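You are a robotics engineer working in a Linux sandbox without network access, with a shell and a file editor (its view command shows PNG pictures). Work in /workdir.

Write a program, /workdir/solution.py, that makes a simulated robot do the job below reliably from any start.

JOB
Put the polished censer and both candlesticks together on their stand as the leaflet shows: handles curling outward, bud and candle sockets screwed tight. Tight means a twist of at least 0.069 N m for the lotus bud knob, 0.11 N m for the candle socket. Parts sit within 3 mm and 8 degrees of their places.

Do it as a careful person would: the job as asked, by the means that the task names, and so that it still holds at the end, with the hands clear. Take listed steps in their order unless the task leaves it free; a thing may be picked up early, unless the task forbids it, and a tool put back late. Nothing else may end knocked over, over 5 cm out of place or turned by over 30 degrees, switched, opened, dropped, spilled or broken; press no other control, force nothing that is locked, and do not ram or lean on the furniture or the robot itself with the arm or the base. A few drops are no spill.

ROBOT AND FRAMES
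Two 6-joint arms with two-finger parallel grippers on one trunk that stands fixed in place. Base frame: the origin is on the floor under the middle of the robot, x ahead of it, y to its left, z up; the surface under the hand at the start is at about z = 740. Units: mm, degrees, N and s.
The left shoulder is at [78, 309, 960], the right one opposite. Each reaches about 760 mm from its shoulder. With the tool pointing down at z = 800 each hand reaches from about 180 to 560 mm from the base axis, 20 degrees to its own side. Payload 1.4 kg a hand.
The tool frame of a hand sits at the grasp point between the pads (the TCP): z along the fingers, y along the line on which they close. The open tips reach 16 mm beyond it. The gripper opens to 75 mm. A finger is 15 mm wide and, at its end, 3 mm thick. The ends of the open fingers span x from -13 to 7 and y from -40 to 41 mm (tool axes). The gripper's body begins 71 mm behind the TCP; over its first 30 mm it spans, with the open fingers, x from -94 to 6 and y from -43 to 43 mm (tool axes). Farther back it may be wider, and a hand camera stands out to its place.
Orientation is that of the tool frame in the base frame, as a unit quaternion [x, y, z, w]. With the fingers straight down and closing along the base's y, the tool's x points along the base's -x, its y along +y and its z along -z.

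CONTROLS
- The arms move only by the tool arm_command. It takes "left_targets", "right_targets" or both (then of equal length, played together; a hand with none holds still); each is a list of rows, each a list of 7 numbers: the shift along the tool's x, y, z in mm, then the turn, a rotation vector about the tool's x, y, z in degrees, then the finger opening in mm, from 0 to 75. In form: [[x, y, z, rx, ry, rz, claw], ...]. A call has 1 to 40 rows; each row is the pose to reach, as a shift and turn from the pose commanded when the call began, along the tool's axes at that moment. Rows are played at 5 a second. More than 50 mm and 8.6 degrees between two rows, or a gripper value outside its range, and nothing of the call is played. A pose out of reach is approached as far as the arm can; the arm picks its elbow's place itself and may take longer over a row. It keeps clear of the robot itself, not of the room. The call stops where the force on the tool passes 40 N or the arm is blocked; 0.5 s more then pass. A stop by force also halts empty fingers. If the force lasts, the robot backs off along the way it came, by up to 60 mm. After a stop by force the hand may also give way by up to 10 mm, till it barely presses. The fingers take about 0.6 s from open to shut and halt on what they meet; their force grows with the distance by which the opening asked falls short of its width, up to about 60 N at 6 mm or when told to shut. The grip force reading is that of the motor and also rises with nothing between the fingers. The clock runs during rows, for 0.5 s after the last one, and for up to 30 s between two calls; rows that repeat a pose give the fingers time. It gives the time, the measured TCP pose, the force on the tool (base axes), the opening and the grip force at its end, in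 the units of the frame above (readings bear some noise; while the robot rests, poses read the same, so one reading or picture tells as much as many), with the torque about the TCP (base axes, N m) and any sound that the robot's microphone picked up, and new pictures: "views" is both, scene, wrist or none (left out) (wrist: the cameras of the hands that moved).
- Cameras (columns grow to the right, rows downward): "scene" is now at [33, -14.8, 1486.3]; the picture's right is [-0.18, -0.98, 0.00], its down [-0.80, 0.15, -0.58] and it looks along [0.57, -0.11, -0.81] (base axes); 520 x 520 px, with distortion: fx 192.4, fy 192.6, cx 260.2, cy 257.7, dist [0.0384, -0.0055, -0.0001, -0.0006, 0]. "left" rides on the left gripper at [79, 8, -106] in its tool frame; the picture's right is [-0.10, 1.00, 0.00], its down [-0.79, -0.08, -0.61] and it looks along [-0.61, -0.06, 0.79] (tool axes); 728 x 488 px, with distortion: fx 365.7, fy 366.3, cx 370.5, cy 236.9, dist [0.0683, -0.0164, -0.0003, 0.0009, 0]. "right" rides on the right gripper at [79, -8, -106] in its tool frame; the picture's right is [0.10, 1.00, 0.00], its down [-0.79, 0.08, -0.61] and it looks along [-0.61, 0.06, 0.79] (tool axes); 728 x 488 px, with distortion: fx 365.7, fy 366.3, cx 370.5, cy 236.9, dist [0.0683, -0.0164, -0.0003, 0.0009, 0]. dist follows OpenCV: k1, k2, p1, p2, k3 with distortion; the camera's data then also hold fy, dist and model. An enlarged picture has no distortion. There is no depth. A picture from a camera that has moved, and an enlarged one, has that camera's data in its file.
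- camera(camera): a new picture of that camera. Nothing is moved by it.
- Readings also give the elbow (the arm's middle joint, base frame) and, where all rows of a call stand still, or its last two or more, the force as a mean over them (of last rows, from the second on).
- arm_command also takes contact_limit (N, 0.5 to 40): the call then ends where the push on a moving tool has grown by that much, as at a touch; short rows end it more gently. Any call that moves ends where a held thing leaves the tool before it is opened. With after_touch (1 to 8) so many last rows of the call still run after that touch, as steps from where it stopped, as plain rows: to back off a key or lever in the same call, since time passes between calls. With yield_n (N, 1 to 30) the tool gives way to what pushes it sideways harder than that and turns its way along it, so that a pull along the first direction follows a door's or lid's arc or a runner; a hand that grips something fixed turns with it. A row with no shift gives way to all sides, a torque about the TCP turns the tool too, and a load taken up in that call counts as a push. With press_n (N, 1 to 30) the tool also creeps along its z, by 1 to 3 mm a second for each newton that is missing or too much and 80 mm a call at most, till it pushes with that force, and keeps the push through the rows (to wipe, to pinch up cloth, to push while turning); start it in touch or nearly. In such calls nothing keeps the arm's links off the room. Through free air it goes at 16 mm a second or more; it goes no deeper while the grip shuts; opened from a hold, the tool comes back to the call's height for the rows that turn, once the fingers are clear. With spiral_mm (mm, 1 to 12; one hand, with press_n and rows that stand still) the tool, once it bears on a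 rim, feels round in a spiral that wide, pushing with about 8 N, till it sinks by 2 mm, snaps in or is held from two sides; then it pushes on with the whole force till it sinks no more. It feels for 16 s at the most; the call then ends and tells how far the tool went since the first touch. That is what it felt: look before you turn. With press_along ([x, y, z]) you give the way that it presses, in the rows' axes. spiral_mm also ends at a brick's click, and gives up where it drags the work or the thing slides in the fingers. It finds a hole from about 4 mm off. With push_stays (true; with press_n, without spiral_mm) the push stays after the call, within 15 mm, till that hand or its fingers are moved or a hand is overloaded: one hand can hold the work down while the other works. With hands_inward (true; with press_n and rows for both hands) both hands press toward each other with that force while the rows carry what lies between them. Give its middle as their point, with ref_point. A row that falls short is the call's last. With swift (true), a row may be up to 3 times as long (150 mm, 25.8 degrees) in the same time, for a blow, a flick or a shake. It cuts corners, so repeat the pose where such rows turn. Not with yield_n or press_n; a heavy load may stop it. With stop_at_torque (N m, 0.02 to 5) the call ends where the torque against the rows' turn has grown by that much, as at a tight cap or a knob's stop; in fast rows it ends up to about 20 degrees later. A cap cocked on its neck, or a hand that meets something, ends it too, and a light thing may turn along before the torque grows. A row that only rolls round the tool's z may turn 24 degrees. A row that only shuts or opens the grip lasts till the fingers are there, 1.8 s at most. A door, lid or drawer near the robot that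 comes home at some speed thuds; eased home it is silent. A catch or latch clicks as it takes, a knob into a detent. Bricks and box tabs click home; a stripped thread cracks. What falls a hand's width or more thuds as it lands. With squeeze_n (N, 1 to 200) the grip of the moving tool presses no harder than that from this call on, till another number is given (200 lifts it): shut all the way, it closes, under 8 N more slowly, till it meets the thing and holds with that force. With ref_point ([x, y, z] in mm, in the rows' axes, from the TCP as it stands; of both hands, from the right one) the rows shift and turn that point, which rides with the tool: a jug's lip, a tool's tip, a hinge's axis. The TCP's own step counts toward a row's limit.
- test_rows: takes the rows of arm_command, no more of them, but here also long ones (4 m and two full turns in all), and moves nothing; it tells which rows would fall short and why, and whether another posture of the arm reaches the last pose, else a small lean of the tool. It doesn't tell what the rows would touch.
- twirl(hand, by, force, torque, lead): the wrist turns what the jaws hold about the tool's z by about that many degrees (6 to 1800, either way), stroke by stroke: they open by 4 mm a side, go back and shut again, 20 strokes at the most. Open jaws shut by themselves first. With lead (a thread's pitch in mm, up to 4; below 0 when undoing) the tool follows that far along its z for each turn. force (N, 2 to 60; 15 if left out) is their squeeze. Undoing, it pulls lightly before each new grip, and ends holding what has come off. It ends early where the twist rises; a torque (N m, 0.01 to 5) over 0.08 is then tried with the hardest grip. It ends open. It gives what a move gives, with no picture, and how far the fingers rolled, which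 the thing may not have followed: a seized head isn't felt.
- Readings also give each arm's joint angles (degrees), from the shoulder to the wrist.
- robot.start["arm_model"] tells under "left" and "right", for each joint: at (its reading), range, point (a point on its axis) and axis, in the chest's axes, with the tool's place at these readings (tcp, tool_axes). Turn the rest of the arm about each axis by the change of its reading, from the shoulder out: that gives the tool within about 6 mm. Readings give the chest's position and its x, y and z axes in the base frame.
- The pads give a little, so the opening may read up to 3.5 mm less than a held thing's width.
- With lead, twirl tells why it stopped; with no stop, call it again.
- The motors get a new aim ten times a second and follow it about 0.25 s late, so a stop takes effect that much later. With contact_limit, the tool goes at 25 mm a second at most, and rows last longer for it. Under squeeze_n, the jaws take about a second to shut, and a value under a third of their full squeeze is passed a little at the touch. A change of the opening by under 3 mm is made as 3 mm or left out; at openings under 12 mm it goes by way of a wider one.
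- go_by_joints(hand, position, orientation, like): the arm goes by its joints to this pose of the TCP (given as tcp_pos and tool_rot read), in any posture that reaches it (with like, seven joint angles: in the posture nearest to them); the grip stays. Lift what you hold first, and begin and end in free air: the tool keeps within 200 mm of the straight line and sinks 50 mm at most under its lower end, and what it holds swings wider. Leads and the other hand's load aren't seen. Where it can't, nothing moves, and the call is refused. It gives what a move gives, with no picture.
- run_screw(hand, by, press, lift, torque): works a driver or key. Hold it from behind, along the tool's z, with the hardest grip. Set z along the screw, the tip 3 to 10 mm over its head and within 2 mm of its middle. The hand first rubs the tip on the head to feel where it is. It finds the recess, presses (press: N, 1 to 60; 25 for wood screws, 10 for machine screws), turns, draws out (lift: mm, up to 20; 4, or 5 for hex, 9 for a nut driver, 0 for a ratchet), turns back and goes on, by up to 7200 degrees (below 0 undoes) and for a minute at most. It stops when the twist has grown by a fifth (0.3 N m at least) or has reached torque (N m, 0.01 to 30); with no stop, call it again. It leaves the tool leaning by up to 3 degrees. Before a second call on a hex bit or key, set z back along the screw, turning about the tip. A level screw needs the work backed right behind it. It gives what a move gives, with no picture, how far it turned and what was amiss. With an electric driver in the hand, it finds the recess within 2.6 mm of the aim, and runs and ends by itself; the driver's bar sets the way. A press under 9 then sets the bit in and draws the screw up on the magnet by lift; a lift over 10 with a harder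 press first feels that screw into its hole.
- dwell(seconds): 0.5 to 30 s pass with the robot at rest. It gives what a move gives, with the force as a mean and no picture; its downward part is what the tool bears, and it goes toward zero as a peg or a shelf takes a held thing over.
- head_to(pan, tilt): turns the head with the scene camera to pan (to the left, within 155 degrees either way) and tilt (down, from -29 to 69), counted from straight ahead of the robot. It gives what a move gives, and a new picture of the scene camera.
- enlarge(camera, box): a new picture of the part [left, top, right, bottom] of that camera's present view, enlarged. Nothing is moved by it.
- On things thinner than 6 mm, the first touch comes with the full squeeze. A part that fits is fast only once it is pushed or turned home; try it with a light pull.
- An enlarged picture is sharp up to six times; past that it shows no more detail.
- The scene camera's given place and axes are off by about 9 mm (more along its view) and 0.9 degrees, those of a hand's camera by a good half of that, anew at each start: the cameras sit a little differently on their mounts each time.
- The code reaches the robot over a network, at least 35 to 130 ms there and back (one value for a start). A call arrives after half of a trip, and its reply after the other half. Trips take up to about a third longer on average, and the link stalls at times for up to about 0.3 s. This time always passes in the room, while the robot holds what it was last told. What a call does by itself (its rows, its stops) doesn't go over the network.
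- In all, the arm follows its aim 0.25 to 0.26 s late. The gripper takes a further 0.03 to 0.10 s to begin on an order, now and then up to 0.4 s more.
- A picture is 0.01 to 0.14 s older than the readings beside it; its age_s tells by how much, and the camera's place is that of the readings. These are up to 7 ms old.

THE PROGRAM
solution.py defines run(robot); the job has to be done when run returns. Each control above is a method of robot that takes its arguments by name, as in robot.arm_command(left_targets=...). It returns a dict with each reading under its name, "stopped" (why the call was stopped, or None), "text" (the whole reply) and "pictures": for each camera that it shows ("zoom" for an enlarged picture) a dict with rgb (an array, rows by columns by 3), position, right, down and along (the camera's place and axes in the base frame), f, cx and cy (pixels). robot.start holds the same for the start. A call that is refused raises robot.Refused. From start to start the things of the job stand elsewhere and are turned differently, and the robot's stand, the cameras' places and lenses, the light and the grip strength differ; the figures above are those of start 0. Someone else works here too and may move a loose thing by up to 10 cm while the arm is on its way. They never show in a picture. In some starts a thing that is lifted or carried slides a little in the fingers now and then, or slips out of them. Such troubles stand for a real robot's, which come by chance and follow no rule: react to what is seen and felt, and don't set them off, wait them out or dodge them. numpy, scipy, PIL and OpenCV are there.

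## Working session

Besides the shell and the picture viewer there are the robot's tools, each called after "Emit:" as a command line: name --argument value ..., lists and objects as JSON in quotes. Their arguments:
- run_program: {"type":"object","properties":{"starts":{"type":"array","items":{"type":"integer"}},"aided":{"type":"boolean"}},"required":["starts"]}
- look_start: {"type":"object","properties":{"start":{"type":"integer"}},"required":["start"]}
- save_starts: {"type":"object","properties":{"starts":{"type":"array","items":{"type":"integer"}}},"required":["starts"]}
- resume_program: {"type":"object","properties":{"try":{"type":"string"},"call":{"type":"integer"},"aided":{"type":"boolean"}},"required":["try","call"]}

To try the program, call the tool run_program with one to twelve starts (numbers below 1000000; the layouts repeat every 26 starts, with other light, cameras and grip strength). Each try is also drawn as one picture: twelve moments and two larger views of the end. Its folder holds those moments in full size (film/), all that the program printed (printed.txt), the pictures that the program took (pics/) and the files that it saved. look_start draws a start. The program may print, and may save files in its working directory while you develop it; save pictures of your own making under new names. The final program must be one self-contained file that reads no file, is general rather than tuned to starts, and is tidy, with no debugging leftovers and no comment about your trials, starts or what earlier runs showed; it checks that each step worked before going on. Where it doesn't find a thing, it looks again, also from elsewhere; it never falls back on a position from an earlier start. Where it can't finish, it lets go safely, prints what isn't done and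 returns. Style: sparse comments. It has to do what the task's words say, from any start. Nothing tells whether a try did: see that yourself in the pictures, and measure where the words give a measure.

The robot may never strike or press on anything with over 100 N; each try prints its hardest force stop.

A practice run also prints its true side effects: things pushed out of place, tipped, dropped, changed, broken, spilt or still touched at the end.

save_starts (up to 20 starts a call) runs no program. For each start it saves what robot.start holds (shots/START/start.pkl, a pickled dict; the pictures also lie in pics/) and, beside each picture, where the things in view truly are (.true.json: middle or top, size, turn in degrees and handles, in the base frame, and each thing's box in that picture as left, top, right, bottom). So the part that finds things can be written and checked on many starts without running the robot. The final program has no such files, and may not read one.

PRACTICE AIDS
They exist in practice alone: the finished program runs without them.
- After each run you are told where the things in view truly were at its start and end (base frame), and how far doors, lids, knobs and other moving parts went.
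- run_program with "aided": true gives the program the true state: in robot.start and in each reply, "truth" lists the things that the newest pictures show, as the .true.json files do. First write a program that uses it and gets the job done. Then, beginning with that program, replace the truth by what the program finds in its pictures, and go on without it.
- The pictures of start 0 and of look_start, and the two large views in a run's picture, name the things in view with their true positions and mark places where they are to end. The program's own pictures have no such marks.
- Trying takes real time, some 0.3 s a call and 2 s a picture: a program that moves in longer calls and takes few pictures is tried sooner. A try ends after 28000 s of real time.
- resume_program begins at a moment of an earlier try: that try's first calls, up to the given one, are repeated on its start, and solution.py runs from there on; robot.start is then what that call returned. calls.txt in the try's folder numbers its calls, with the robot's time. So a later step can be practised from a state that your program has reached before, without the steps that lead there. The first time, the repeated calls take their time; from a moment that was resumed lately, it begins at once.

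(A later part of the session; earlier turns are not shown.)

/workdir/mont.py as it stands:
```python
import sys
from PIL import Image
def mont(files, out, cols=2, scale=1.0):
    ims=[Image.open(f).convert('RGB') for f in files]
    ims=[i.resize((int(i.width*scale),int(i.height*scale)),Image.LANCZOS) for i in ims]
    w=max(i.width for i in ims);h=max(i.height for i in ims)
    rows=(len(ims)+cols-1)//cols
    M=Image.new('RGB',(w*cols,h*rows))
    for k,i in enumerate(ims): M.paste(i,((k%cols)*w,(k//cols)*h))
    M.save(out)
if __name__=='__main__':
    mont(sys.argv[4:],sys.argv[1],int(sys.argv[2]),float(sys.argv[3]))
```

View /workdir/v/a.png

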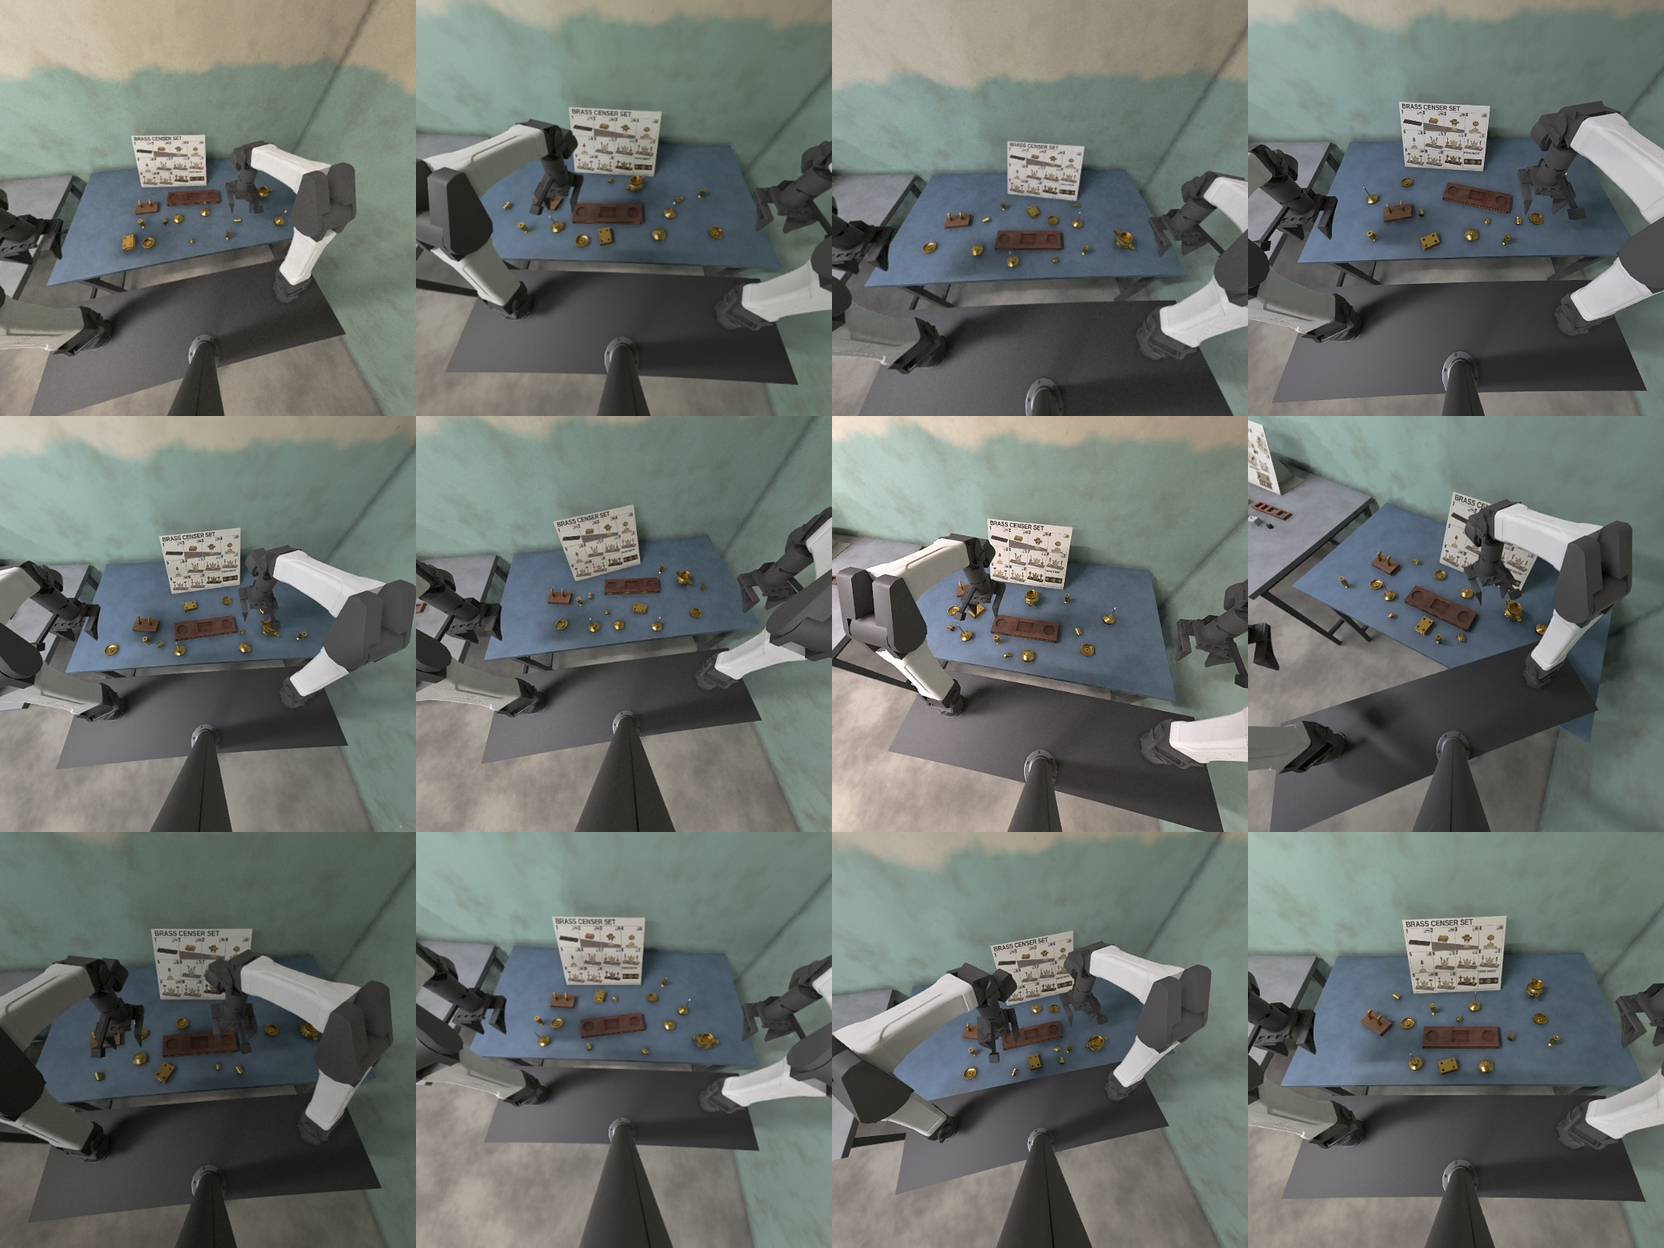

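```bash
cd /workdir; python3 - <<'EOF'
import pickle, numpy as np
np.set_printoptions(precision=2,suppress=True)
for s in range(0,16,3):
    d=pickle.load(open(f'shots/{s}/start.pkl','rb'))
    for h in ('left','right'):
        m=d['arm_model'][h]
        P=np.array(m['point']);A=np.array(m['axis']);q=np.array(m['at']);t=np.array(m['tcp']);ax=np.array(m['tool_axes'])
        # W
        a,b=A[5],A[6]
        u=np.linalg.lstsq(np.c_[a,-b],P[6]-P[5],rcond=None)[0]
        W=P[5]+a*u[0]
        sg=1
        rad=np.cross(A[1],[0,0,1])
        e1=P[3]-P[1];e2=P[4]-P[3];e3=W-P[4]
        ang=lambda e:np.degrees(np.arctan2(e@rad,e[2]))
        print(s,h,'P0',P[0],'sh',(P[1]-P[0])@rad,P[1][2],'L',np.linalg.norm(e1).round(1),np.linalg.norm(e2).round(1),np.linalg.norm(e3).round(1),'off',np.array([ang(e1)-q[1],ang(e2)-q[1]-q[3],(ang(e3)-q[1]-q[3]-q[4])%360]),'az',np.degrees(np.arctan2(rad[1],rad[0])).round(2),q[0],'tcp-W',ax@(t-W),ax.T@(t-W), 'a6',(ang(A[5])-q[1]-q[3]-q[4])%360, 'lat',(W-P[0])@A[1])
d=pickle.load(open(f'shots/1/start.pkl','rb'))
print(d.keys()); print({k:v for k,v in d['pictures']['left'].items() if k!='rgb'})
EOF
cat > solution.py <<'EOF'
import os, sys, time, numpy as np
def run(robot):
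    print(os.getcwd(), os.listdir('.'), os.cpu_count(), sys.path, __file__)
    print(os.path.exists('/workdir/mont.py'))
    t=time.time(); a=np.random.rand(1500,1500); a@a; print(time.time()-t)
    t=time.time()
    r=robot.arm_command(right_targets=[[0,0,-10,0,0,0,75]]*40); print(r['text']); print(time.time()-t); print(r.keys())
    t=time.time()
    r=robot.test_rows(right_targets=[[-400,0,100,0,0,0,75]]); print(r); print(time.time()-t)
    t=time.time()
    r=robot.camera(camera='right'); print(r['text']); print(r.keys()); print(time.time()-t)
    t=time.time()
    r=robot.enlarge(camera='right',box=[300,150,421,231]); print(r['text']); print(r.keys()); print(time.time()-t, r['pictures']['zoom']['rgb'].shape)
    r=robot.enlarge(camera='right',box=[300,150,400,300]); print(r['text']); print(r.keys()); print(time.time()-t, r['pictures']['zoom']['rgb'].shape)
EOF
```

```text
0 left P0 [ 60.  300.  -40.9] sh 19.952979999999986 0.0 L 264.0 252.2 74.0 off [  0.02 -13.77 359.97] az 28.26 -28.26 tcp-W [ 44.    -0.03 166.29] [ 46.82  -0.01 165.52] a6 269.9979321236743 lat -0.02734000000000035
0 right P0 [  60.  -300.   -40.9] sh 20.023339999999997 0.0 L 264.0 252.3 74.0 off [ -0.01 -13.75   0.06] az 11.81 11.81 tcp-W [ 43.97   0.03 166.34] [ 44.77   0.03 166.13] a6 89.99865044871893 lat 0.011280000000021106
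3 left P0 [ 60.  300.  -40.9] sh 20.012610000000006 0.0 L 264.0 252.3 74.0 off [ -0.   -13.75   0.05] az 23.87 -23.87 tcp-W [ 43.98   0.03 166.3 ] [ 49.31   0.04 164.8 ] a6 270.0050682333224 lat 0.04180046043367844
3 right P0 [  60.  -300.   -40.9] sh 20.045199999999994 0.0 L 264.0 252.1 74.0 off [ -0.01 -13.75   0.  ] az 11.93 11.93 tcp-W [ 43.96   0.01 166.3 ] [ 45.03   0.01 166.02] a6 89.99875264732867 lat 0.025399999999996384
6 left P0 [ 60.  300.  -40.9] sh 19.956590000000006 0.0 L 264.0 252.3 74.0 off [  0.02 -13.78   0.05] az -4.37 4.37 tcp-W [ 43.94   0.07 166.33] [ 44.07   0.07 166.29] a6 269.9914589855839 lat -0.04306999999997942
6 right P0 [  60.  -300.   -40.9] sh 19.986350000000005 0.0 L 264.0 252.2 74.0 off [  0.01 -13.76 360.  ] az -19.0 -19.0 tcp-W [ 43.92  -0.02 166.27] [ 47.93  -0.03 165.16] a6 90.00023722464391 lat 0.00915999999998622
9 left P0 [ 60.  300.  -40.9] sh 20.029660000000003 0.0 L 264.0 252.2 74.0 off [  0.01 -13.76 359.97] az 35.07 -35.07 tcp-W [ 44.02   0.06 166.33] [ 48.33   0.09 165.13] a6 270.007488392367 lat -0.05014789305609925
9 right P0 [  60.  -300.   -40.9] sh 20.014869999999984 0.0 L 264.0 252.3 74.0 off [ -0.   -13.76 359.98] az -31.52 -31.52 tcp-W [ 44.04  -0.05 166.29] [ 50.62  -0.09 164.4 ] a6 90.00553478226311 lat 0.05099265749859103
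12 left P0 [ 60.  300.  -40.9] sh 19.96960000000001 0.0 L 264.0 252.2 74.1 off [  0.02 -13.77 359.97] az 29.45 -29.45 tcp-W [ 44.01  -0.02 166.3 ] [ 46.51  -0.01 165.61] a6 269.9977309266018 lat 0.035000000000007116
12 right P0 [  60.  -300.   -40.9] sh 19.972150000000003 0.0 L 264.1 252.2 74.0 off [  0.01 -13.76   0.01] az 15.74 15.74 tcp-W [ 43.98  -0.03 166.27] [ 44.76  -0.03 166.06] a6 89.9969752944209 lat 0.011830000000015866
15 left P0 [ 60.  300.  -40.9] sh 20.034750000000006 0.0 L 264.0 252.2 74.0 off [ -0.01 -13.78 359.93] az 26.81 -26.81 tcp-W [ 44.02  -0.09 166.32] [ 47.5   -0.07 165.36] a6 269.99567013712795 lat 0.040499999999945704
15 right P0 [  60.  -300.   -40.9] sh 20.020359999999993 0.0 L 264.0 252.3 74.0 off [ -0.01 -13.75   0.02] az 17.52 17.52 tcp-W [ 43.98  -0.02 166.28] [ 46.02  -0.02 165.72] a6 90.00323712070679 lat -0.016739999999997885
dict_keys(['stopped', 'text', 'time', 'left_tcp_pos', 'left_tool_rot', 'left_force', 'left_torque', 'left_finger_gap', 'left_grasp_force', 'left_joint angles', 'left_elbow', 'right_tcp_pos', 'right_tool_rot', 'right_force', 'right_torque', 'right_finger_gap', 'right_grasp_force', 'right_joint angles', 'right_elbow', 'chest position', 'chest axes', 'head pan, tilt', 'pictures', 'arm_model'])
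{'position': array([ 254.6,  219.3, 1066.6]), 'right': array([0.11, 0.99, 0.01]), 'down': array([ 0.78, -0.09,  0.61]), 'along': array([ 0.61, -0.06, -0.79]), 'f': 365.7, 'cx': 370.5, 'cy': 236.9, 'fy': 366.3, 'dist': array([ 0.07, -0.02, -0.  ,  0.  ,  0.  ]), 'model': 'radial', 'age_s': 0.049}
```

Emit:
run_program --starts '[1]'

```text
start 1: the program ran to its end; ended at 9 s after 5 calls; force stops 0; side effects: none; picture: runs/004_start1/film.png
truly, at the start (base frame, mm): altar stand middle [442.0, 82.0, 752.0], turned -89.0 degrees; censer plinth middle [330.0, 86.0, 751.0], turned 14.0 degrees; censer bowl middle [598.0, -42.0, 774.0], turned 132.0 degrees; censer lid middle [346.0, -145.0, 758.0], turned -21.0 degrees; censer handle middle [522.0, 394.0, 779.0], turned -20.0 degrees; candlestick foot middle [367.0, 298.0, 794.0], turned 90.0 degrees; candlestick stem middle [351.0, 428.0, 767.0], turned 118.0 degrees; wax dish middle [308.0, 181.0, 746.0], turned 47.0 degrees; censer handle middle [503.0, 341.0, 779.0], turned -20.0 degrees; candlestick foot middle [453.0, -202.0, 794.0], turned 131.0 degrees; candlestick stem middle [563.0, -366.0, 767.0], turned 150.0 degrees; wax dish middle [367.0, -392.0, 746.0], turned 54.0 degrees; lotus bud knob middle [641.0, 85.0, 750.0], turned 169.0 degrees; candle socket middle [463.0, 548.0, 751.0], turned 160.0 degrees; candle socket middle [531.0, -253.0, 751.0], turned 113.0 degrees; handle block middle [503.0, 371.0, 751.0], turned -110.0 degrees
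truly, at the end (base frame, mm): altar stand middle [442.0, 82.0, 752.0], turned -89.0 degrees; censer plinth middle [330.0, 86.0, 751.0], turned 14.0 degrees; censer bowl middle [598.0, -42.0, 774.0], turned 132.0 degrees; censer lid middle [346.0, -145.0, 758.0], turned -21.0 degrees; censer handle middle [522.0, 394.0, 779.0], turned -20.0 degrees; candlestick foot middle [367.0, 298.0, 794.0], turned 90.0 degrees; candlestick stem middle [351.0, 428.0, 767.0], turned 118.0 degrees; wax dish middle [308.0, 181.0, 746.0], turned 47.0 degrees; censer handle middle [503.0, 341.0, 779.0], turned -20.0 degrees; candlestick foot middle [453.0, -202.0, 794.0], turned 131.0 degrees; candlestick stem middle [563.0, -366.0, 767.0], turned 150.0 degrees; wax dish middle [367.0, -392.0, 746.0], turned 54.0 degrees; lotus bud knob middle [641.0, 85.0, 750.0], turned 169.0 degrees; candle socket middle [463.0, 548.0, 751.0], turned 160.0 degrees; candle socket middle [531.0, -253.0, 751.0], turned 113.0 degrees; handle block middle [503.0, 371.0, 751.0], turned -110.0 degrees
True
0.16483306884765625
time: 8.7
left_tcp_pos: [334.5, 211.7, 961.0]
left_tool_rot: [0.003, 1.0, 0.003, 0.002]
left_force: [-0.4, 0.0, -0.1]
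left_mean force: [-0.21, 0.15, -0.13]
left_torque: [0.03, 0.0, 0.0]
left_finger_gap: 74.9
left_grasp_force: 0.0
left_joint angles: [15.7, 12.8, 0.0, 94.6, 72.5, 90.4, 15.4]
left_elbow: [135.9, 279.1, 1217.1]
right_tcp_pos: [278.3, -434.4, 992.2]
right_tool_rot: [0.004, 1.0, -0.002, -0.009]
right_force: [-3.3, 0.9, -2.1]
right_mean force: [-3.04, 1.16, -2.75]
right_torque: [-0.03, -0.06, 0.05]
right_finger_gap: 74.9
right_grasp_force: 0.1
right_joint angles: [-26.8, 5.6, 0.0, 96.1, 79.1, 90.6, -26.4]
right_elbow: [101.2, -321.0, 1223.0]
right joints allow a turn about the tool's z of: [150.0, -90.0]
chest position: [0.1, 0.1, 959.8]
chest axes: [[1.0, 0.0, 0.0], [0.0, 1.0, 0.0], [0.0, 0.0, 1.0]]
head pan, tilt: [1.2, 59.1]
4.277376651763916
dict_keys(['stopped', 'text', 'time', 'left_tcp_pos', 'left_tool_rot', 'left_force', 'left_mean force', 'left_torque', 'left_finger_gap', 'left_grasp_force', 'left_joint angles', 'left_elbow', 'right_tcp_pos', 'right_tool_rot', 'right_force', 'right_mean force', 'right_torque', 'right_finger_gap', 'right_grasp_force', 'right_joint angles', 'right_elbow', "right joints allow a turn about the tool's z of", 'chest position', 'chest axes', 'head pan, tilt', 'pictures'])
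{'stopped': None, 'text': 'right hand would fall short: row 1 (row 1: joint 4 at its end (1 is at the shoulder); short by 233.0 mm and 0.0 degrees; no clear posture reaches the last pose from here)', 'right hand would fall short': 'row 1 (row 1: joint 4 at its end (1 is at the shoulder); short by 233.0 mm and 0.0 degrees; no clear posture reaches the last pose from here)', 'pictures': {}}
0.2883796691894531
taken
dict_keys(['stopped', 'text', 'taken', 'pictures'])
0.48665809631347656
6.03 times; it has an f, cx and cy of its own
dict_keys(['stopped', 'text', '6.03 times; it has an f, cx and cy of its own', 'pictures'])
0.38713812828063965 (485, 728, 3)
3.25 times; it has an f, cx and cy of its own
dict_keys(['stopped', 'text', '3.25 times; it has an f, cx and cy of its own', 'pictures'])
0.801680326461792 (485, 728, 3)
```

```bash
cd /workdir; head -c 600 runs/004_start1/printed.txt; ls -la . runs; python3 - <<'EOF'
import pickle
d=pickle.load(open(f'shots/1/start.pkl','rb'))
print(d['pictures']['left']['right'], d['pictures']['left']['dist'])
EOF
```

```text
True
0.16483306884765625
time: 8.7
left_tcp_pos: [334.5, 211.7, 961.0]
left_tool_rot: [0.003, 1.0, 0.003, 0.002]
left_force.:
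total 36
drwxr-xr-x  7 agent agent 4096 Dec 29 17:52 .
drwxr-xr-x 22 root  root  4096 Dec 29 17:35 ..
-rw-r--r--  1 agent agent  528 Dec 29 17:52 mont.py
drwxr-xr-x  2 agent agent 4096 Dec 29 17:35 pics
drwxr-xr-x  4 agent agent 4096 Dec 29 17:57 runs
drwxr-xr-x 18 agent agent 4096 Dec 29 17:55 shots
-rw-r--r--  1 agent agent  925 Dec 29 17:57 solution.py
drwxr-xr-x  3 agent agent 4096 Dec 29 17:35 start0
drwxr-xr-x  2 agent agent 4096 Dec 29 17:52 v

runs:
total 16
drwxr-xr-x 4 agent agent 4096 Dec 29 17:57 .
drwxr-xr-x 7 agent agent 4096 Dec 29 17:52 ..
drwxr-xr-x 4 agent agent 4096 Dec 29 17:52 002_start0
drwxr-xr-x 4 agent agent 4096 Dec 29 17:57 004_start1
[0.1054 0.9944 0.0054] [ 0.0683 -0.0164 -0.0003  0.0009  0.    ]
```

```bash
cd /workdir; mkdir -p dev; cat > dev/kin.py <<'EOF'
import numpy as np, pickle, os, time
from scipy.spatial.transform import Rotation as Rot
np.set_printoptions(precision=2, suppress=True, linewidth=160)
SIDE={'left':1,'right':-1}
LO=np.array([-148,-88,2,-88,-88,-118.]);HI=np.array([148,118,175,88,88,118.])
def rx(a): a=np.radians(a);c,s=np.cos(a),np.sin(a);return np.array([[1,0,0],[0,c,-s],[0,s,c]])
def ry(a): a=np.radians(a);c,s=np.cos(a),np.sin(a);return np.array([[c,0,s],[0,1,0],[-s,0,c]])
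def rz(a): a=np.radians(a);c,s=np.cos(a),np.sin(a);return np.array([[c,-s,0],[s,c,0],[0,0,1]])
def pose(p=(0,0,0),R=np.eye(3)):
    T=np.eye(4);T[:3,:3]=R;T[:3,3]=p;return T
inv=np.linalg.inv
def rvec(R): return Rot.from_matrix(R).as_rotvec(degrees=True)
def rmat(v): return Rot.from_rotvec(v,degrees=True).as_matrix()
def wrap(a): return (a+180)%360-180
def down(head,lean=0): return rz(head)@ry(180-lean)
def fk(h,q):
    s=lambda a:np.array([np.sin(np.radians(a)),0,np.cos(np.radians(a))])
    ph=q[1]+q[2]+q[3]
    W=np.array([60,300*SIDE[h],960])+rz(q[0])@(np.array([20,0,0])+264*s(q[1])+252.25*s(q[1]+q[2]-13.76)+74*s(ph))
    R=rz(q[0])@ry(ph)@rx(q[4])@rz(q[5])
    return pose(W+R@[44,0,166.3],R)
def ik(h,T):
    R=T[:3,:3];W=T[:3,3]-R@[44,0,166.3]-[60,300*SIDE[h],960]
    az=np.degrees(np.arctan2(W[1],W[0]));M=rz(-az)@R
    wy=-np.degrees(np.arcsin(np.clip(M[1,2],-1,1)));ph=np.degrees(np.arctan2(M[0,2],M[2,2]))%360
    roll=np.degrees(np.arctan2(M[1,0],M[1,1]))
    r=np.hypot(W[0],W[1])-20-74*np.sin(np.radians(ph));z=W[2]-74*np.cos(np.radians(ph))
    c=(r*r+z*z-264**2-252.25**2)/(2*264*252.25)
    if abs(c)>1: return None
    e=np.arccos(c);sh=np.degrees(np.arctan2(r,z)-np.arctan2(252.25*np.sin(e),264+252.25*c))
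    el=np.degrees(e)+13.76
    return np.array([az,sh,el,ph-sh-el,wy,roll])
def margin(h,T):
    q=ik(h,T)
    return -99 if q is None else min((q-LO).min(),(HI-q).min())
def joints(h,r):
    a=r[h+'_joint angles'];s=-SIDE[h]
    return np.array([s*a[0],a[1],a[3],a[4],s*(a[5]-90),s*a[6]])
def read(h,r): return pose(r[h+'_tcp_pos'],Rot.from_quat(r[h+'_tool_rot']).as_matrix())
def campose(p): return pose(p['position'],Rot.from_matrix(np.c_[p['right'],p['down'],p['along']]).as_matrix())
class Arm:
    def __init__(s,robot,h):
        s.robot=robot;s.h=h;s.r=robot.start
        s.cmd=read(h,s.r);s.gap=min(75,s.r[h+'_finger_gap'])
    @property
    def T(s): return read(s.h,s.r)
    def play(s,Ts,gap=None,**kw):
        if gap is not None: s.gap=gap
        for i in range(0,len(Ts),40):
            ch=Ts[i:i+40];rows=[]
            for T in ch:
                D=inv(s.cmd)@T;rows.append([*map(float,D[:3,3]),*map(float,rvec(D[:3,:3])),float(s.gap)])
            s.r=s.robot.arm_command(**{s.h+'_targets':rows},**kw)
            s.cmd=ch[-1]
            if s.r['stopped']:
                print('STOPPED',s.r['stopped']);s.cmd=s.T;break
        return s.r
    def line(s,T,step=40,turn=8,**kw):
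        A=s.cmd;d=T[:3,3]-A[:3,3];v=rvec(A[:3,:3].T@T[:3,:3])
        n=max(1,int(np.ceil(max(np.linalg.norm(d)/step,np.linalg.norm(v)/turn))))
        return s.play([pose(A[:3,3]+d*k/n,A[:3,:3]@rmat(v*k/n)) for k in range(1,n+1)],**kw)
    def jmove(s,T,**kw):
        a=ik(s.h,s.cmd);b=ik(s.h,T)
        assert margin(s.h,T)>0,(b,)
        for n in range(1,200):
            Ts=[fk(s.h,a+(b-a)*k/n) for k in range(n+1)]
            if all(np.linalg.norm(x[:3,3]-y[:3,3])<45 and np.linalg.norm(rvec(x[:3,:3].T@y[:3,:3]))<8.3 for x,y in zip(Ts,Ts[1:])):break
        return s.play(Ts[1:],**kw)
    def fix(s,T,n=1):
        for _ in range(n):
            M=s.T
            s.line(pose(s.cmd[:3,3]+T[:3,3]-M[:3,3],T[:3,:3]@M[:3,:3].T@s.cmd[:3,:3]))
class Log:
    def __init__(s,robot):
        s._r=robot;s.start=robot.start;s.Refused=robot.Refused;s.log=[('start',{},robot.start)];s.tag=None
    def __getattr__(s,n):
        def f(**k):
            r=getattr(s._r,n)(**k);s.log.append((n,dict(k,tag=s.tag),r));return r
        return f
    def save(s,n='log.pkl'): pickle.dump(s.log,open(n,'wb'))
EOF
cat > solution.py <<'EOF'
import sys; sys.path.insert(0,'/workdir/dev')
from kin import *
def run(robot):
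    robot=Log(robot)
    A=Arm(robot,'right');L=Arm(robot,'left');h='right'
    print(inv(A.T)@campose(robot.start['pictures']['right']));print(inv(L.T)@campose(robot.start['pictures']['left']))
    print(ik(h,A.T),joints(h,A.r),ik('left',L.T),joints('left',L.r))
    L.jmove(pose([250,480,980],down(40)))
    A.jmove(pose([400,-100,900],down(30)))
    q0=ik(h,A.cmd)
    print('cmd',q0,'got',ik(h,A.T)-q0,A.T[:3,3]-A.cmd[:3,3])
    for d in [1,2,3,2.5,2,1.5,1,.5,0,-.5,-1,-1.5,-2,-1.8,-1.6,-1.4,-1.2,-1,-.8,-.6,-.4,-.2,0,.2,.4]:
        A.play([fk(h,q0+d)])
        print(d,ik(h,A.T)-q0,A.r['right_force'],A.r['right_torque'],A.r['time'])
    for k in range(3):
        A.r=robot.dwell(seconds=1);print('dwell',ik(h,A.T)-q0)
    A.jmove(pose([400,0,950],down(90)))
    robot.enlarge(camera='scene',box=[200,170,330,300])
    A.jmove(pose([400,0,950],down(90,80)))
    robot.enlarge(camera='scene',box=[230,200,360,330])
    A.jmove(pose([450,0,950],rz(90)@ry(90)@rz(90)))
    robot.enlarge(camera='scene',box=[230,170,360,300])
    robot.camera(camera='scene')
    robot.camera(camera='right')
    for g in (50,25,10,0):
        A.play([A.cmd],gap=g,views='wrist');print(A.r['right_finger_gap'],A.r['right_grasp_force'])
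    robot.enlarge(camera='scene',box=[230,170,360,300])
    robot.save()
EOF
```

```text
(no output)
```

Emit:
run_program --starts '[1]' --aided true

```text
start 1: the program crashed; ended at 29 s after 30 calls; force stops 0; side effects: none; picture: runs/005_start1/film.png
truly, at the start (base frame, mm): altar stand middle [442.0, 82.0, 752.0], turned -89.0 degrees; censer plinth middle [330.0, 86.0, 751.0], turned 14.0 degrees; censer bowl middle [598.0, -42.0, 774.0], turned 132.0 degrees; censer lid middle [346.0, -145.0, 758.0], turned -21.0 degrees; censer handle middle [522.0, 394.0, 779.0], turned -20.0 degrees; candlestick foot middle [367.0, 298.0, 794.0], turned 90.0 degrees; candlestick stem middle [351.0, 428.0, 767.0], turned 118.0 degrees; wax dish middle [308.0, 181.0, 746.0], turned 47.0 degrees; censer handle middle [503.0, 341.0, 779.0], turned -20.0 degrees; candlestick foot middle [453.0, -202.0, 794.0], turned 131.0 degrees; candlestick stem middle [563.0, -366.0, 767.0], turned 150.0 degrees; wax dish middle [367.0, -392.0, 746.0], turned 54.0 degrees; lotus bud knob middle [641.0, 85.0, 750.0], turned 169.0 degrees; candle socket middle [463.0, 548.0, 751.0], turned 160.0 degrees; candle socket middle [531.0, -253.0, 751.0], turned 113.0 degrees; handle block middle [503.0, 371.0, 751.0], turned -110.0 degrees
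truly, at the end (base frame, mm): altar stand middle [442.0, 82.0, 752.0], turned -89.0 degrees; censer plinth middle [330.0, 86.0, 751.0], turned 14.0 degrees; censer bowl middle [598.0, -42.0, 774.0], turned 132.0 degrees; censer lid middle [346.0, -145.0, 758.0], turned -21.0 degrees; censer handle middle [522.0, 394.0, 779.0], turned -20.0 degrees; candlestick foot middle [367.0, 298.0, 794.0], turned 90.0 degrees; candlestick stem middle [351.0, 428.0, 767.0], turned 118.0 degrees; wax dish middle [308.0, 181.0, 746.0], turned 47.0 degrees; censer handle middle [503.0, 341.0, 779.0], turned -20.0 degrees; candlestick foot middle [453.0, -202.0, 794.0], turned 131.0 degrees; candlestick stem middle [563.0, -366.0, 767.0], turned 150.0 degrees; wax dish middle [367.0, -392.0, 746.0], turned 54.0 degrees; lotus bud knob middle [641.0, 85.0, 750.0], turned 169.0 degrees; candle socket middle [463.0, 548.0, 751.0], turned 160.0 degrees; candle socket middle [531.0, -253.0, 751.0], turned 113.0 degrees; handle block middle [503.0, 371.0, 751.0], turned -110.0 degrees
 2.57 2.27 2.42] [-1.2, -0.6, 2.0] [0.07, -0.02, 0.07] 6.8
2.5 [2.53 2.51 1.86 2.54 2.35 2.49] [0.1, 0.3, 0.1] [0.01, 0.03, -0.04] 7.7
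2 [2.33 2.42 1.92 2.16 2.26 2.27] [1.5, 1.7, 0.4] [-0.05, 0.01, -0.06] 8.7
1.5 [2.02 2.45 1.85 2.16 2.18 2.06] [-1.6, -0.2, -1.2] [-0.08, -0.03, -0.03] 9.4
1 [1.19 2.36 1.86 1.42 1.66 1.34] [0.1, -0.2, -3.0] [-0.06, 0.02, -0.07] 10.2
0.5 [0.71 2.11 1.26 1.05 1.22 0.96] [1.3, 1.1, -2.6] [-0.08, 0.03, -0.06] 10.9
0 [0.23 1.82 0.5  0.59 0.61 0.56] [1.1, 1.6, -3.1] [-0.04, -0.02, 0.0] 11.8
-0.5 [-0.16  0.72  0.38 -0.38  0.04  0.19] [1.9, 1.1, -1.4] [-0.07, -0.02, 0.0] 12.6
-1 [-0.73  0.67 -0.45 -0.56 -0.38 -0.53] [2.2, 1.3, -1.9] [-0.06, 0.03, -0.03] 13.4
-1.5 [-1.36  0.05 -0.38 -1.21 -0.91 -0.89] [0.0, 0.7, -1.9] [-0.07, 0.0, -0.03] 14.2
-2 [-1.49 -0.1  -1.39 -1.17 -1.23 -1.48] [-1.1, 1.6, -2.4] [-0.07, 0.03, -0.05] 14.9
-1.8 [-1.57 -0.14 -1.79 -1.34 -1.31 -1.44] [-1.4, 0.1, -1.8] [-0.01, -0.03, 0.01] 15.7
-1.6 [-1.51 -0.29 -1.6  -1.52 -1.4  -1.51] [5.3, 3.3, 0.7] [-0.05, 0.02, 0.01] 16.5
-1.4 [-1.38 -0.17 -1.68 -1.32 -1.34 -1.51] [6.5, 4.0, 1.2] [-0.03, 0.02, -0.01] 17.2
-1.2 [-1.32 -0.12 -1.71 -1.23 -1.37 -1.55] [2.0, 0.9, -0.1] [0.03, -0.01, 0.01] 18.0
-1 [-1.33 -0.18 -1.61 -1.27 -1.36 -1.45] [4.1, 2.3, 0.4] [0.01, -0.03, 0.04] 18.8
-0.8 [-1.19 -0.26 -1.33 -1.34 -1.27 -1.31] [2.8, 0.6, -0.6] [0.01, -0.04, 0.1] 19.5
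-0.6 [-0.93 -0.1  -1.58 -0.97 -1.1  -1.28] [2.8, 1.2, 0.8] [0.04, -0.01, 0.03] 20.3
-0.4 [-0.92 -0.12 -1.24 -0.82 -1.09 -0.92] [4.3, 1.4, 0.3] [0.07, -0.03, 0.06] 21.1
-0.2 [-0.67 -0.21 -0.89 -0.66 -0.84 -0.93] [-0.6, -0.8, 0.0] [0.1, 0.0, 0.05] 21.9
0 [-0.38 -0.21 -0.51 -0.48 -0.51 -0.64] [0.3, -1.0, 1.2] [0.05, 0.01, 0.03] 22.6
0.2 [-0.21 -0.22 -0.41 -0.49 -0.17 -0.11] [2.3, 0.7, 1.4] [0.08, -0.01, 0.01] 23.4
0.4 [-0.09 -0.09 -0.59  0.07 -0.07  0.  ] [1.6, 0.5, 1.1] [0.07, -0.01, 0.0] 24.2
dwell [-0.09 -0.09 -0.45  0.05 -0.1  -0.  ]
dwell [-0.05 -0.13 -0.35 -0.03 -0.1   0.04]
dwell [-0.01  0.01 -0.53  0.16 -0.02  0.08]
Traceback (most recent call last):
  File "solution.py", line 17, in run
    A.jmove(pose([400,0,950],down(90)))
    ~~~~~~~^^^^^^^^^^^^^^^^^^^^^^^^^^^^
  File "/workdir/dev/kin.py", line 64, in jmove
    assert margin(s.h,T)>0,(b,)
           ^^^^^^^^^^^^^^^
AssertionError: (None,)
```

```bash
cd /workdir; head -14 runs/005_start1/printed.txt; cat > solution.py <<'EOF'
import sys; sys.path.insert(0,'/workdir/dev')
from kin import *
def run(robot):
    robot=Log(robot)
    A=Arm(robot,'right');L=Arm(robot,'left');h='right'
    L.jmove(pose([250,480,980],down(40)))
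    A.jmove(pose([350,-50,950],down(90)))
    robot.enlarge(camera='scene',box=[200,190,350,340])
    A.jmove(pose([400,50,950],down(70,80)))
    robot.enlarge(camera='scene',box=[220,210,370,360])
    A.jmove(pose([400,50,1000],down(70,80)@rz(90)))
    robot.enlarge(camera='scene',box=[220,200,370,350])
    robot.enlarge(camera='scene',box=[220,230,300,310])
    A.jmove(pose([400,50,1000],down(70,80)@rz(-90)))
    robot.enlarge(camera='scene',box=[220,200,370,350])
    robot.enlarge(camera='scene',box=[220,230,300,310])
    A.jmove(pose([400,-50,900],down(30)))
    robot.camera(camera='right')
    for g in (50,25,0):
        A.play([A.cmd],gap=g,views='wrist');print(A.r['right_finger_gap'],A.r['right_grasp_force'])
    robot.save()
EOF
```

```text
[[   0.09   -0.79   -0.61   79.94]
 [   1.      0.07    0.06   -7.86]
 [   0.     -0.61    0.79 -105.8 ]
 [   0.      0.      0.      1.  ]]
[[  -0.1    -0.79   -0.61   79.54]
 [   1.     -0.08   -0.06    7.59]
 [  -0.     -0.61    0.79 -105.89]
 [   0.      0.      0.      1.  ]]
[-26.97   5.58  97.61  77.53   0.62 -26.51] [-27.    5.6  97.6  77.5   0.6 -26.4] [-15.73  12.75  94.65  72.44  -0.28 -15.27] [-15.7  12.8  94.6  72.5  -0.4 -15.4]
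cmd [30.42 39.34 69.86 70.81 -0.    0.42] got [ 0.19 -0.44 -0.18  1.   -0.34 -0.77] [-3.4  0.   4.3]
1 [ 0.8   0.42 -0.38  1.18  0.49  0.54] [-0.9, -1.1, 1.7] [0.02, 0.02, 0.06] 5.3
2 [1.73 1.22 0.62 1.68 1.32 1.36] [-1.0, -0.8, 1.0] [0.04, 0.03, 0.03] 6.1
3 [2.72 2.53 1.66 2.57 2.27 2.42] [-1.2, -0.6, 2.0] [0.07, -0.02, 0.07] 6.8
2.5 [2.53 2.51 1.86 2.54 2.35 2.49] [0.1, 0.3, 0.1] [0.01, 0.03, -0.04] 7.7
```

Emit:
run_program --starts '[1]' --aided true

```text
start 1: the program ran to its end; ended at 24 s after 16 calls; force stops 0; side effects: none; picture: runs/006_start1/film.png
truly, at the start (base frame, mm): altar stand middle [442.0, 82.0, 752.0], turned -89.0 degrees; censer plinth middle [330.0, 86.0, 751.0], turned 14.0 degrees; censer bowl middle [598.0, -42.0, 774.0], turned 132.0 degrees; censer lid middle [346.0, -145.0, 758.0], turned -21.0 degrees; censer handle middle [522.0, 394.0, 779.0], turned -20.0 degrees; candlestick foot middle [367.0, 298.0, 794.0], turned 90.0 degrees; candlestick stem middle [351.0, 428.0, 767.0], turned 118.0 degrees; wax dish middle [308.0, 181.0, 746.0], turned 47.0 degrees; censer handle middle [503.0, 341.0, 779.0], turned -20.0 degrees; candlestick foot middle [453.0, -202.0, 794.0], turned 131.0 degrees; candlestick stem middle [563.0, -366.0, 767.0], turned 150.0 degrees; wax dish middle [367.0, -392.0, 746.0], turned 54.0 degrees; lotus bud knob middle [641.0, 85.0, 750.0], turned 169.0 degrees; candle socket middle [463.0, 548.0, 751.0], turned 160.0 degrees; candle socket middle [531.0, -253.0, 751.0], turned 113.0 degrees; handle block middle [503.0, 371.0, 751.0], turned -110.0 degrees
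truly, at the end (base frame, mm): altar stand middle [442.0, 82.0, 752.0], turned -89.0 degrees; censer plinth middle [330.0, 86.0, 751.0], turned 14.0 degrees; censer bowl middle [598.0, -42.0, 774.0], turned 132.0 degrees; censer lid middle [346.0, -145.0, 758.0], turned -21.0 degrees; censer handle middle [522.0, 394.0, 779.0], turned -20.0 degrees; candlestick foot middle [367.0, 298.0, 794.0], turned 90.0 degrees; candlestick stem middle [351.0, 428.0, 767.0], turned 118.0 degrees; wax dish middle [308.0, 181.0, 746.0], turned 47.0 degrees; censer handle middle [503.0, 341.0, 779.0], turned -20.0 degrees; candlestick foot middle [453.0, -202.0, 794.0], turned 131.0 degrees; lotus bud knob middle [641.0, 85.0, 750.0], turned 169.0 degrees; candle socket middle [463.0, 548.0, 751.0], turned 160.0 degrees; candle socket middle [531.0, -253.0, 751.0], turned 113.0 degrees; handle block middle [503.0, 371.0, 751.0], turned -110.0 degrees; censer leaflet middle [784.0, 65.0, 873.0], turned -92.0 degrees
50.0 0.0
24.8 0.0
0.0 43.6
```

```bash
cd /workdir; R=$(ls -d runs/* | tail -1); ls $R/pics/*.png; python3 mont.py v/a.png 3 1 $R/pics/*zoom.png; python3 mont.py v/b.png 2 1 $(ls $R/pics/*right.png | tail -4)
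```

```text
runs/006_start1/pics/000_left.png
runs/006_start1/pics/000_right.png
runs/006_start1/pics/000_scene.png
runs/006_start1/pics/004_zoom.png
runs/006_start1/pics/006_zoom.png
runs/006_start1/pics/009_zoom.png
runs/006_start1/pics/010_zoom.png
runs/006_start1/pics/013_zoom.png
runs/006_start1/pics/014_zoom.png
runs/006_start1/pics/016_right.png
runs/006_start1/pics/017_right.png
runs/006_start1/pics/019_right.png
runs/006_start1/pics/020_right.png
```

View /workdir/v/a.png

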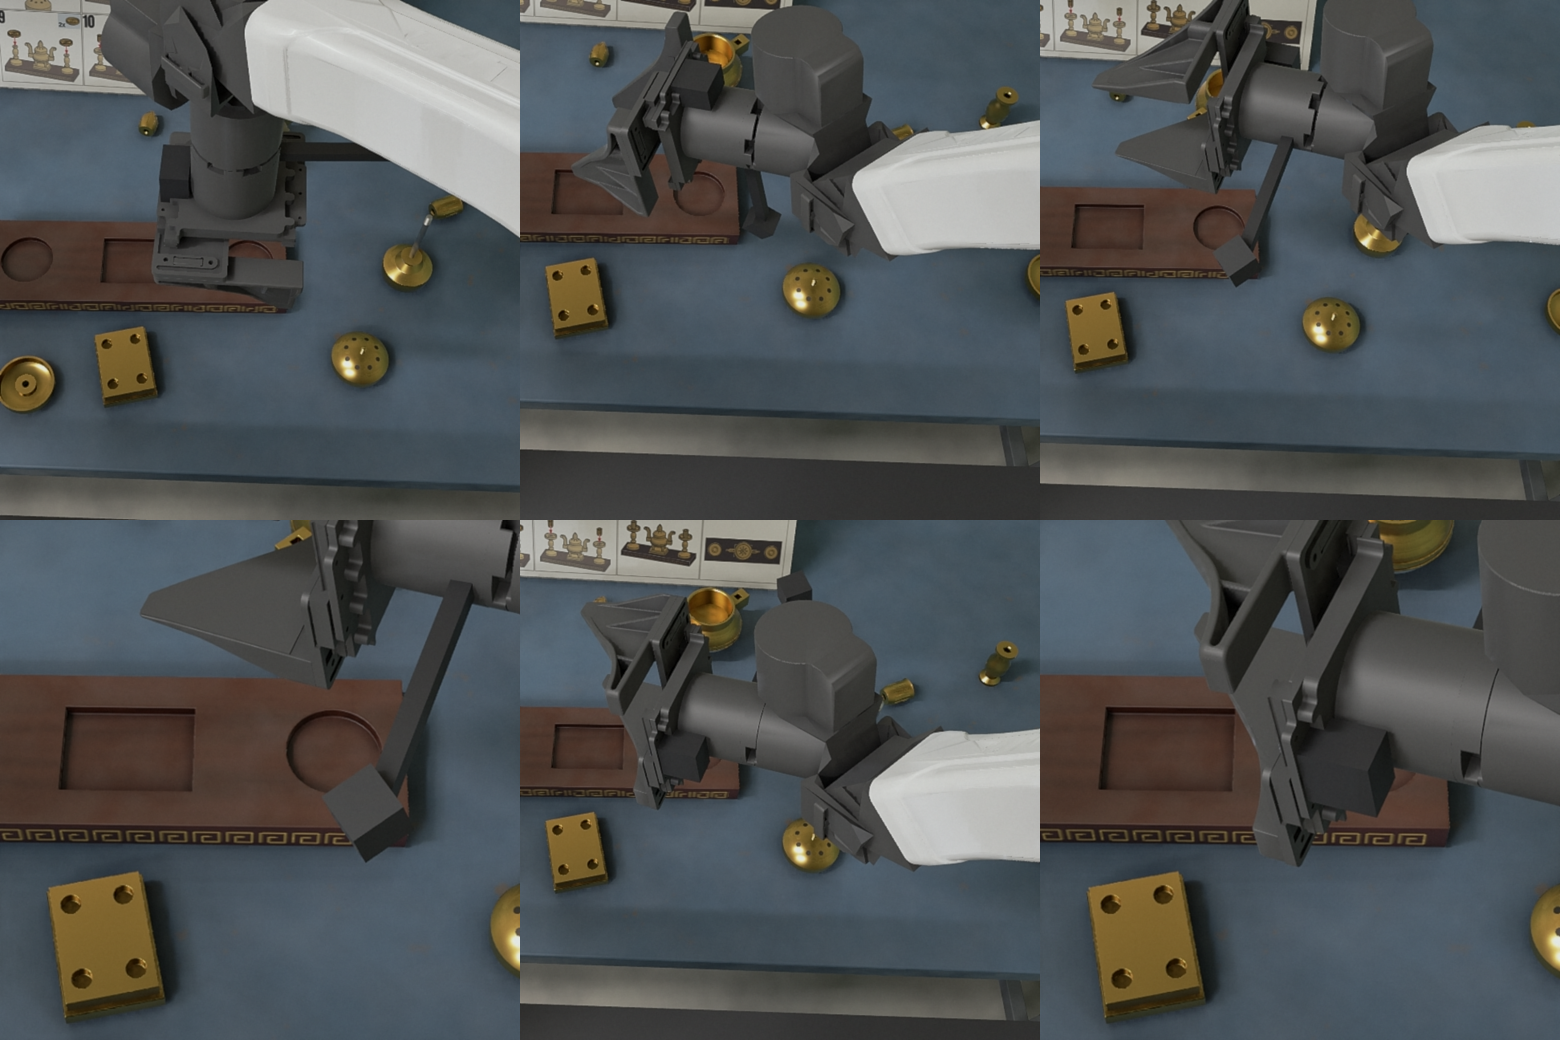

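View /workdir/v/b.png

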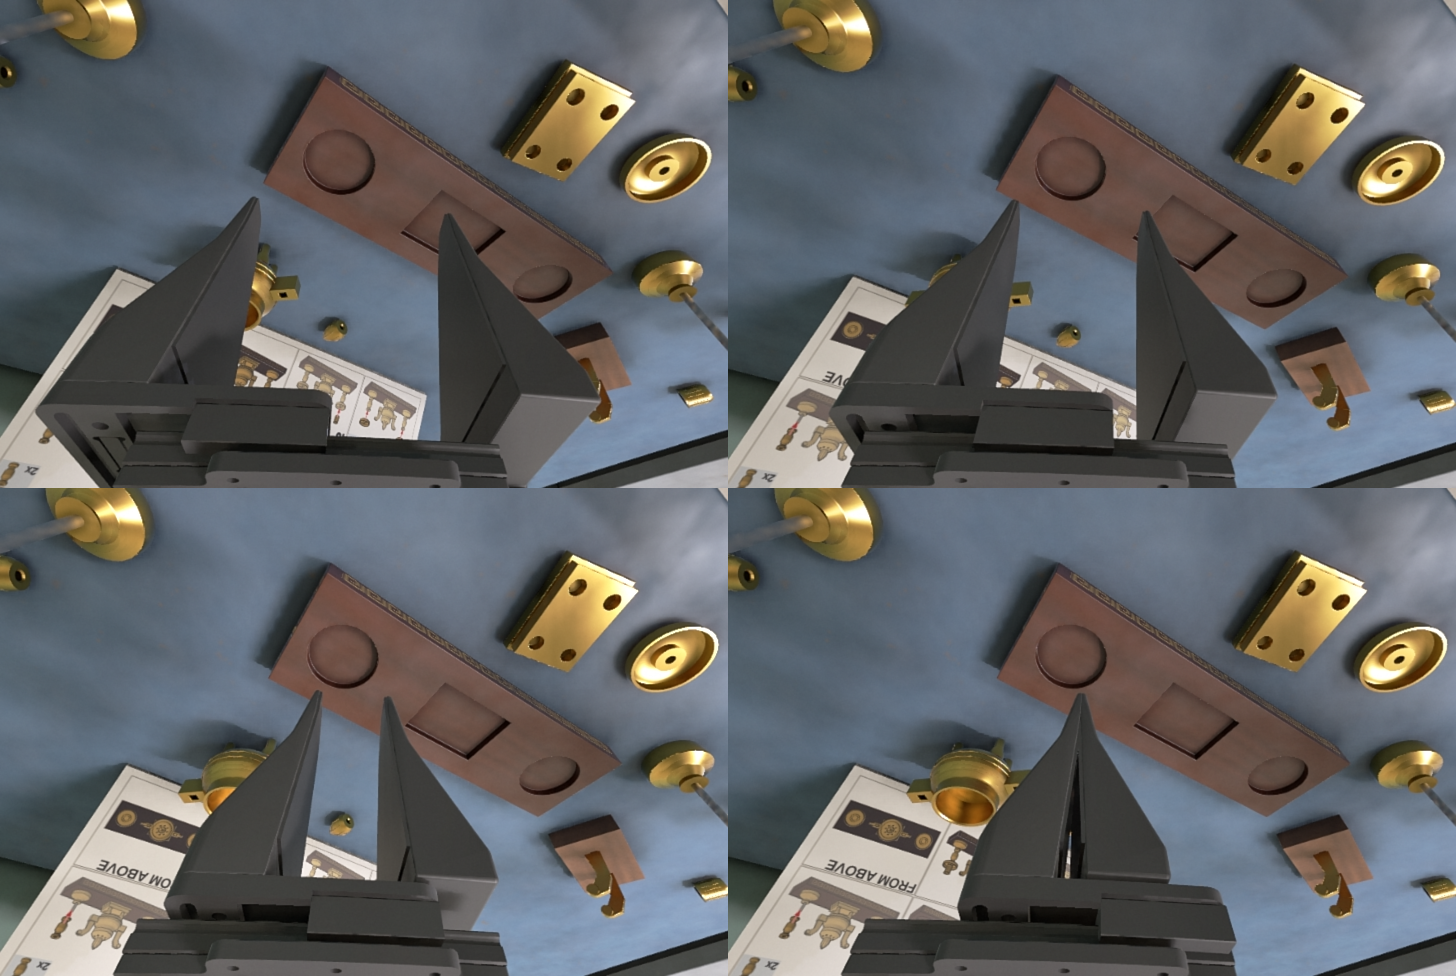

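```bash
cd /workdir; cat >> dev/kin.py <<'EOF'
import cv2
def CAM(h):
    s=SIDE[h]
    R=np.array([[-0.0995*s,0.995,0],[-0.79,-0.079*s,-0.608],[-0.605,-0.0605*s,0.794]]).T
    return pose([79,8*s,-106],Rot.from_matrix(R).as_matrix())
def lookpose(P,head,elev,d,alpha=22):
    R=down(head,90-elev-alpha)
    ray=rz(head)@np.array([np.cos(np.radians(elev)),0,-np.sin(np.radians(elev))])
    return pose(np.array(P)-ray*d-R@[79,0,-106],R)
def proj(pic,P,Tc=None):
    Tc=campose(pic) if Tc is None else Tc
    X=(np.atleast_2d(P)-Tc[:3,3])@Tc[:3,:3]
    x=X[:,0]/X[:,2];y=X[:,1]/X[:,2]
    if 'dist' in pic:
        k1,k2,p1,p2,k3=pic['dist'];r2=x*x+y*y;g=1+k1*r2+k2*r2*r2
        x,y=x*g+2*p1*x*y+p2*(r2+2*x*x),y*g+p1*(r2+2*y*y)+2*p2*x*y
    return np.c_[pic['f']*x+pic['cx'],pic.get('fy',pic['f'])*y+pic['cy']]
def brass(rgb):
    f=cv2.GaussianBlur(rgb.astype(np.float32),(0,0),1)+4
    return (f[...,1]/f[...,2]>1.45)&(f[...,0]>f[...,1]*.95)
EOF
cat > solution.py <<'EOF'
import sys; sys.path.insert(0,'/workdir/dev')
from kin import *
from PIL import Image
def run(robot):
    truth=robot.start['truth']
    robot=Log(robot)
    arms={h:Arm(robot,h) for h in SIDE}
    home={h:pose([250,480*SIDE[h],1000],down(40*SIDE[h],10)) for h in SIDE}
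    for h in SIDE: arms[h].jmove(home[h])
    last=None;cnt={}
    for t in sorted(truth,key=lambda t:t['centre'][1]):
        name=t['name'].split()[-1];P=np.array(t['centre']);cnt[name]=cnt.get(name,0)+1
        if name in('stand','block'): continue
        h='left' if P[1]>0 else 'right';A=arms[h]
        if last and last!=h: arms[last].jmove(home[last])
        last=h
        rad=np.degrees(np.arctan2(P[1]-300*SIDE[h],P[0]-60))
        views=[(rad,14),(rad,45),(rad,88)]
        if name in('handle','knob','socket','bowl'):
            views=[(t['yaw']+k*90,e) for k in range(4) for e in (25,)]+[(rad,88)]
            if name=='handle': views+=[(t['yaw']+k*60,25) for k in (-1,1)]
        for i,(hd,e) in enumerate(views):
            T=lookpose(P,hd,e,190 if name!='foot' else 230)
            if margin(h,T)<2: print('skip',name,hd,e);continue
            up=T.copy();up[2,3]=max(920,up[2,3])
            if margin(h,up)<0: up=T
            A.jmove(up);A.line(T)
            robot.tag=(name,h,t)
            pic=robot.camera(camera=h)['pictures'][h]
            uv=proj(pic,P)[0]
            n,lab,st,ce=cv2.connectedComponentsWithStats(cv2.morphologyEx(brass(pic['rgb']).astype(np.uint8),cv2.MORPH_CLOSE,np.ones((5,5))))
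            c=[k for k in range(1,n) if st[k,4]>150]
            if c:
                k=min(c,key=lambda k:np.linalg.norm(ce[k]-uv));x,y,w,hh=st[k,:4];uv=np.array([x+w/2,y+hh/2])
                s=max(w/1.5,hh)*1.25+10
                if name=='foot': s=260;uv[1]+=60
                s=max(s,81)
                box=[max(0,uv[0]-s*.75),max(0,uv[1]-s/2),min(728,uv[0]+s*.75),min(488,uv[1]+s/2)]
                z=robot.enlarge(camera=h,box=[int(b) for b in box])['pictures']['zoom']
                Image.fromarray(z['rgb'][::-1,::-1]).save(f'z_{name}{cnt[name]}_{i}.png')
            A.line(up)
    robot.save()
EOF
```

```text
(no output)
```

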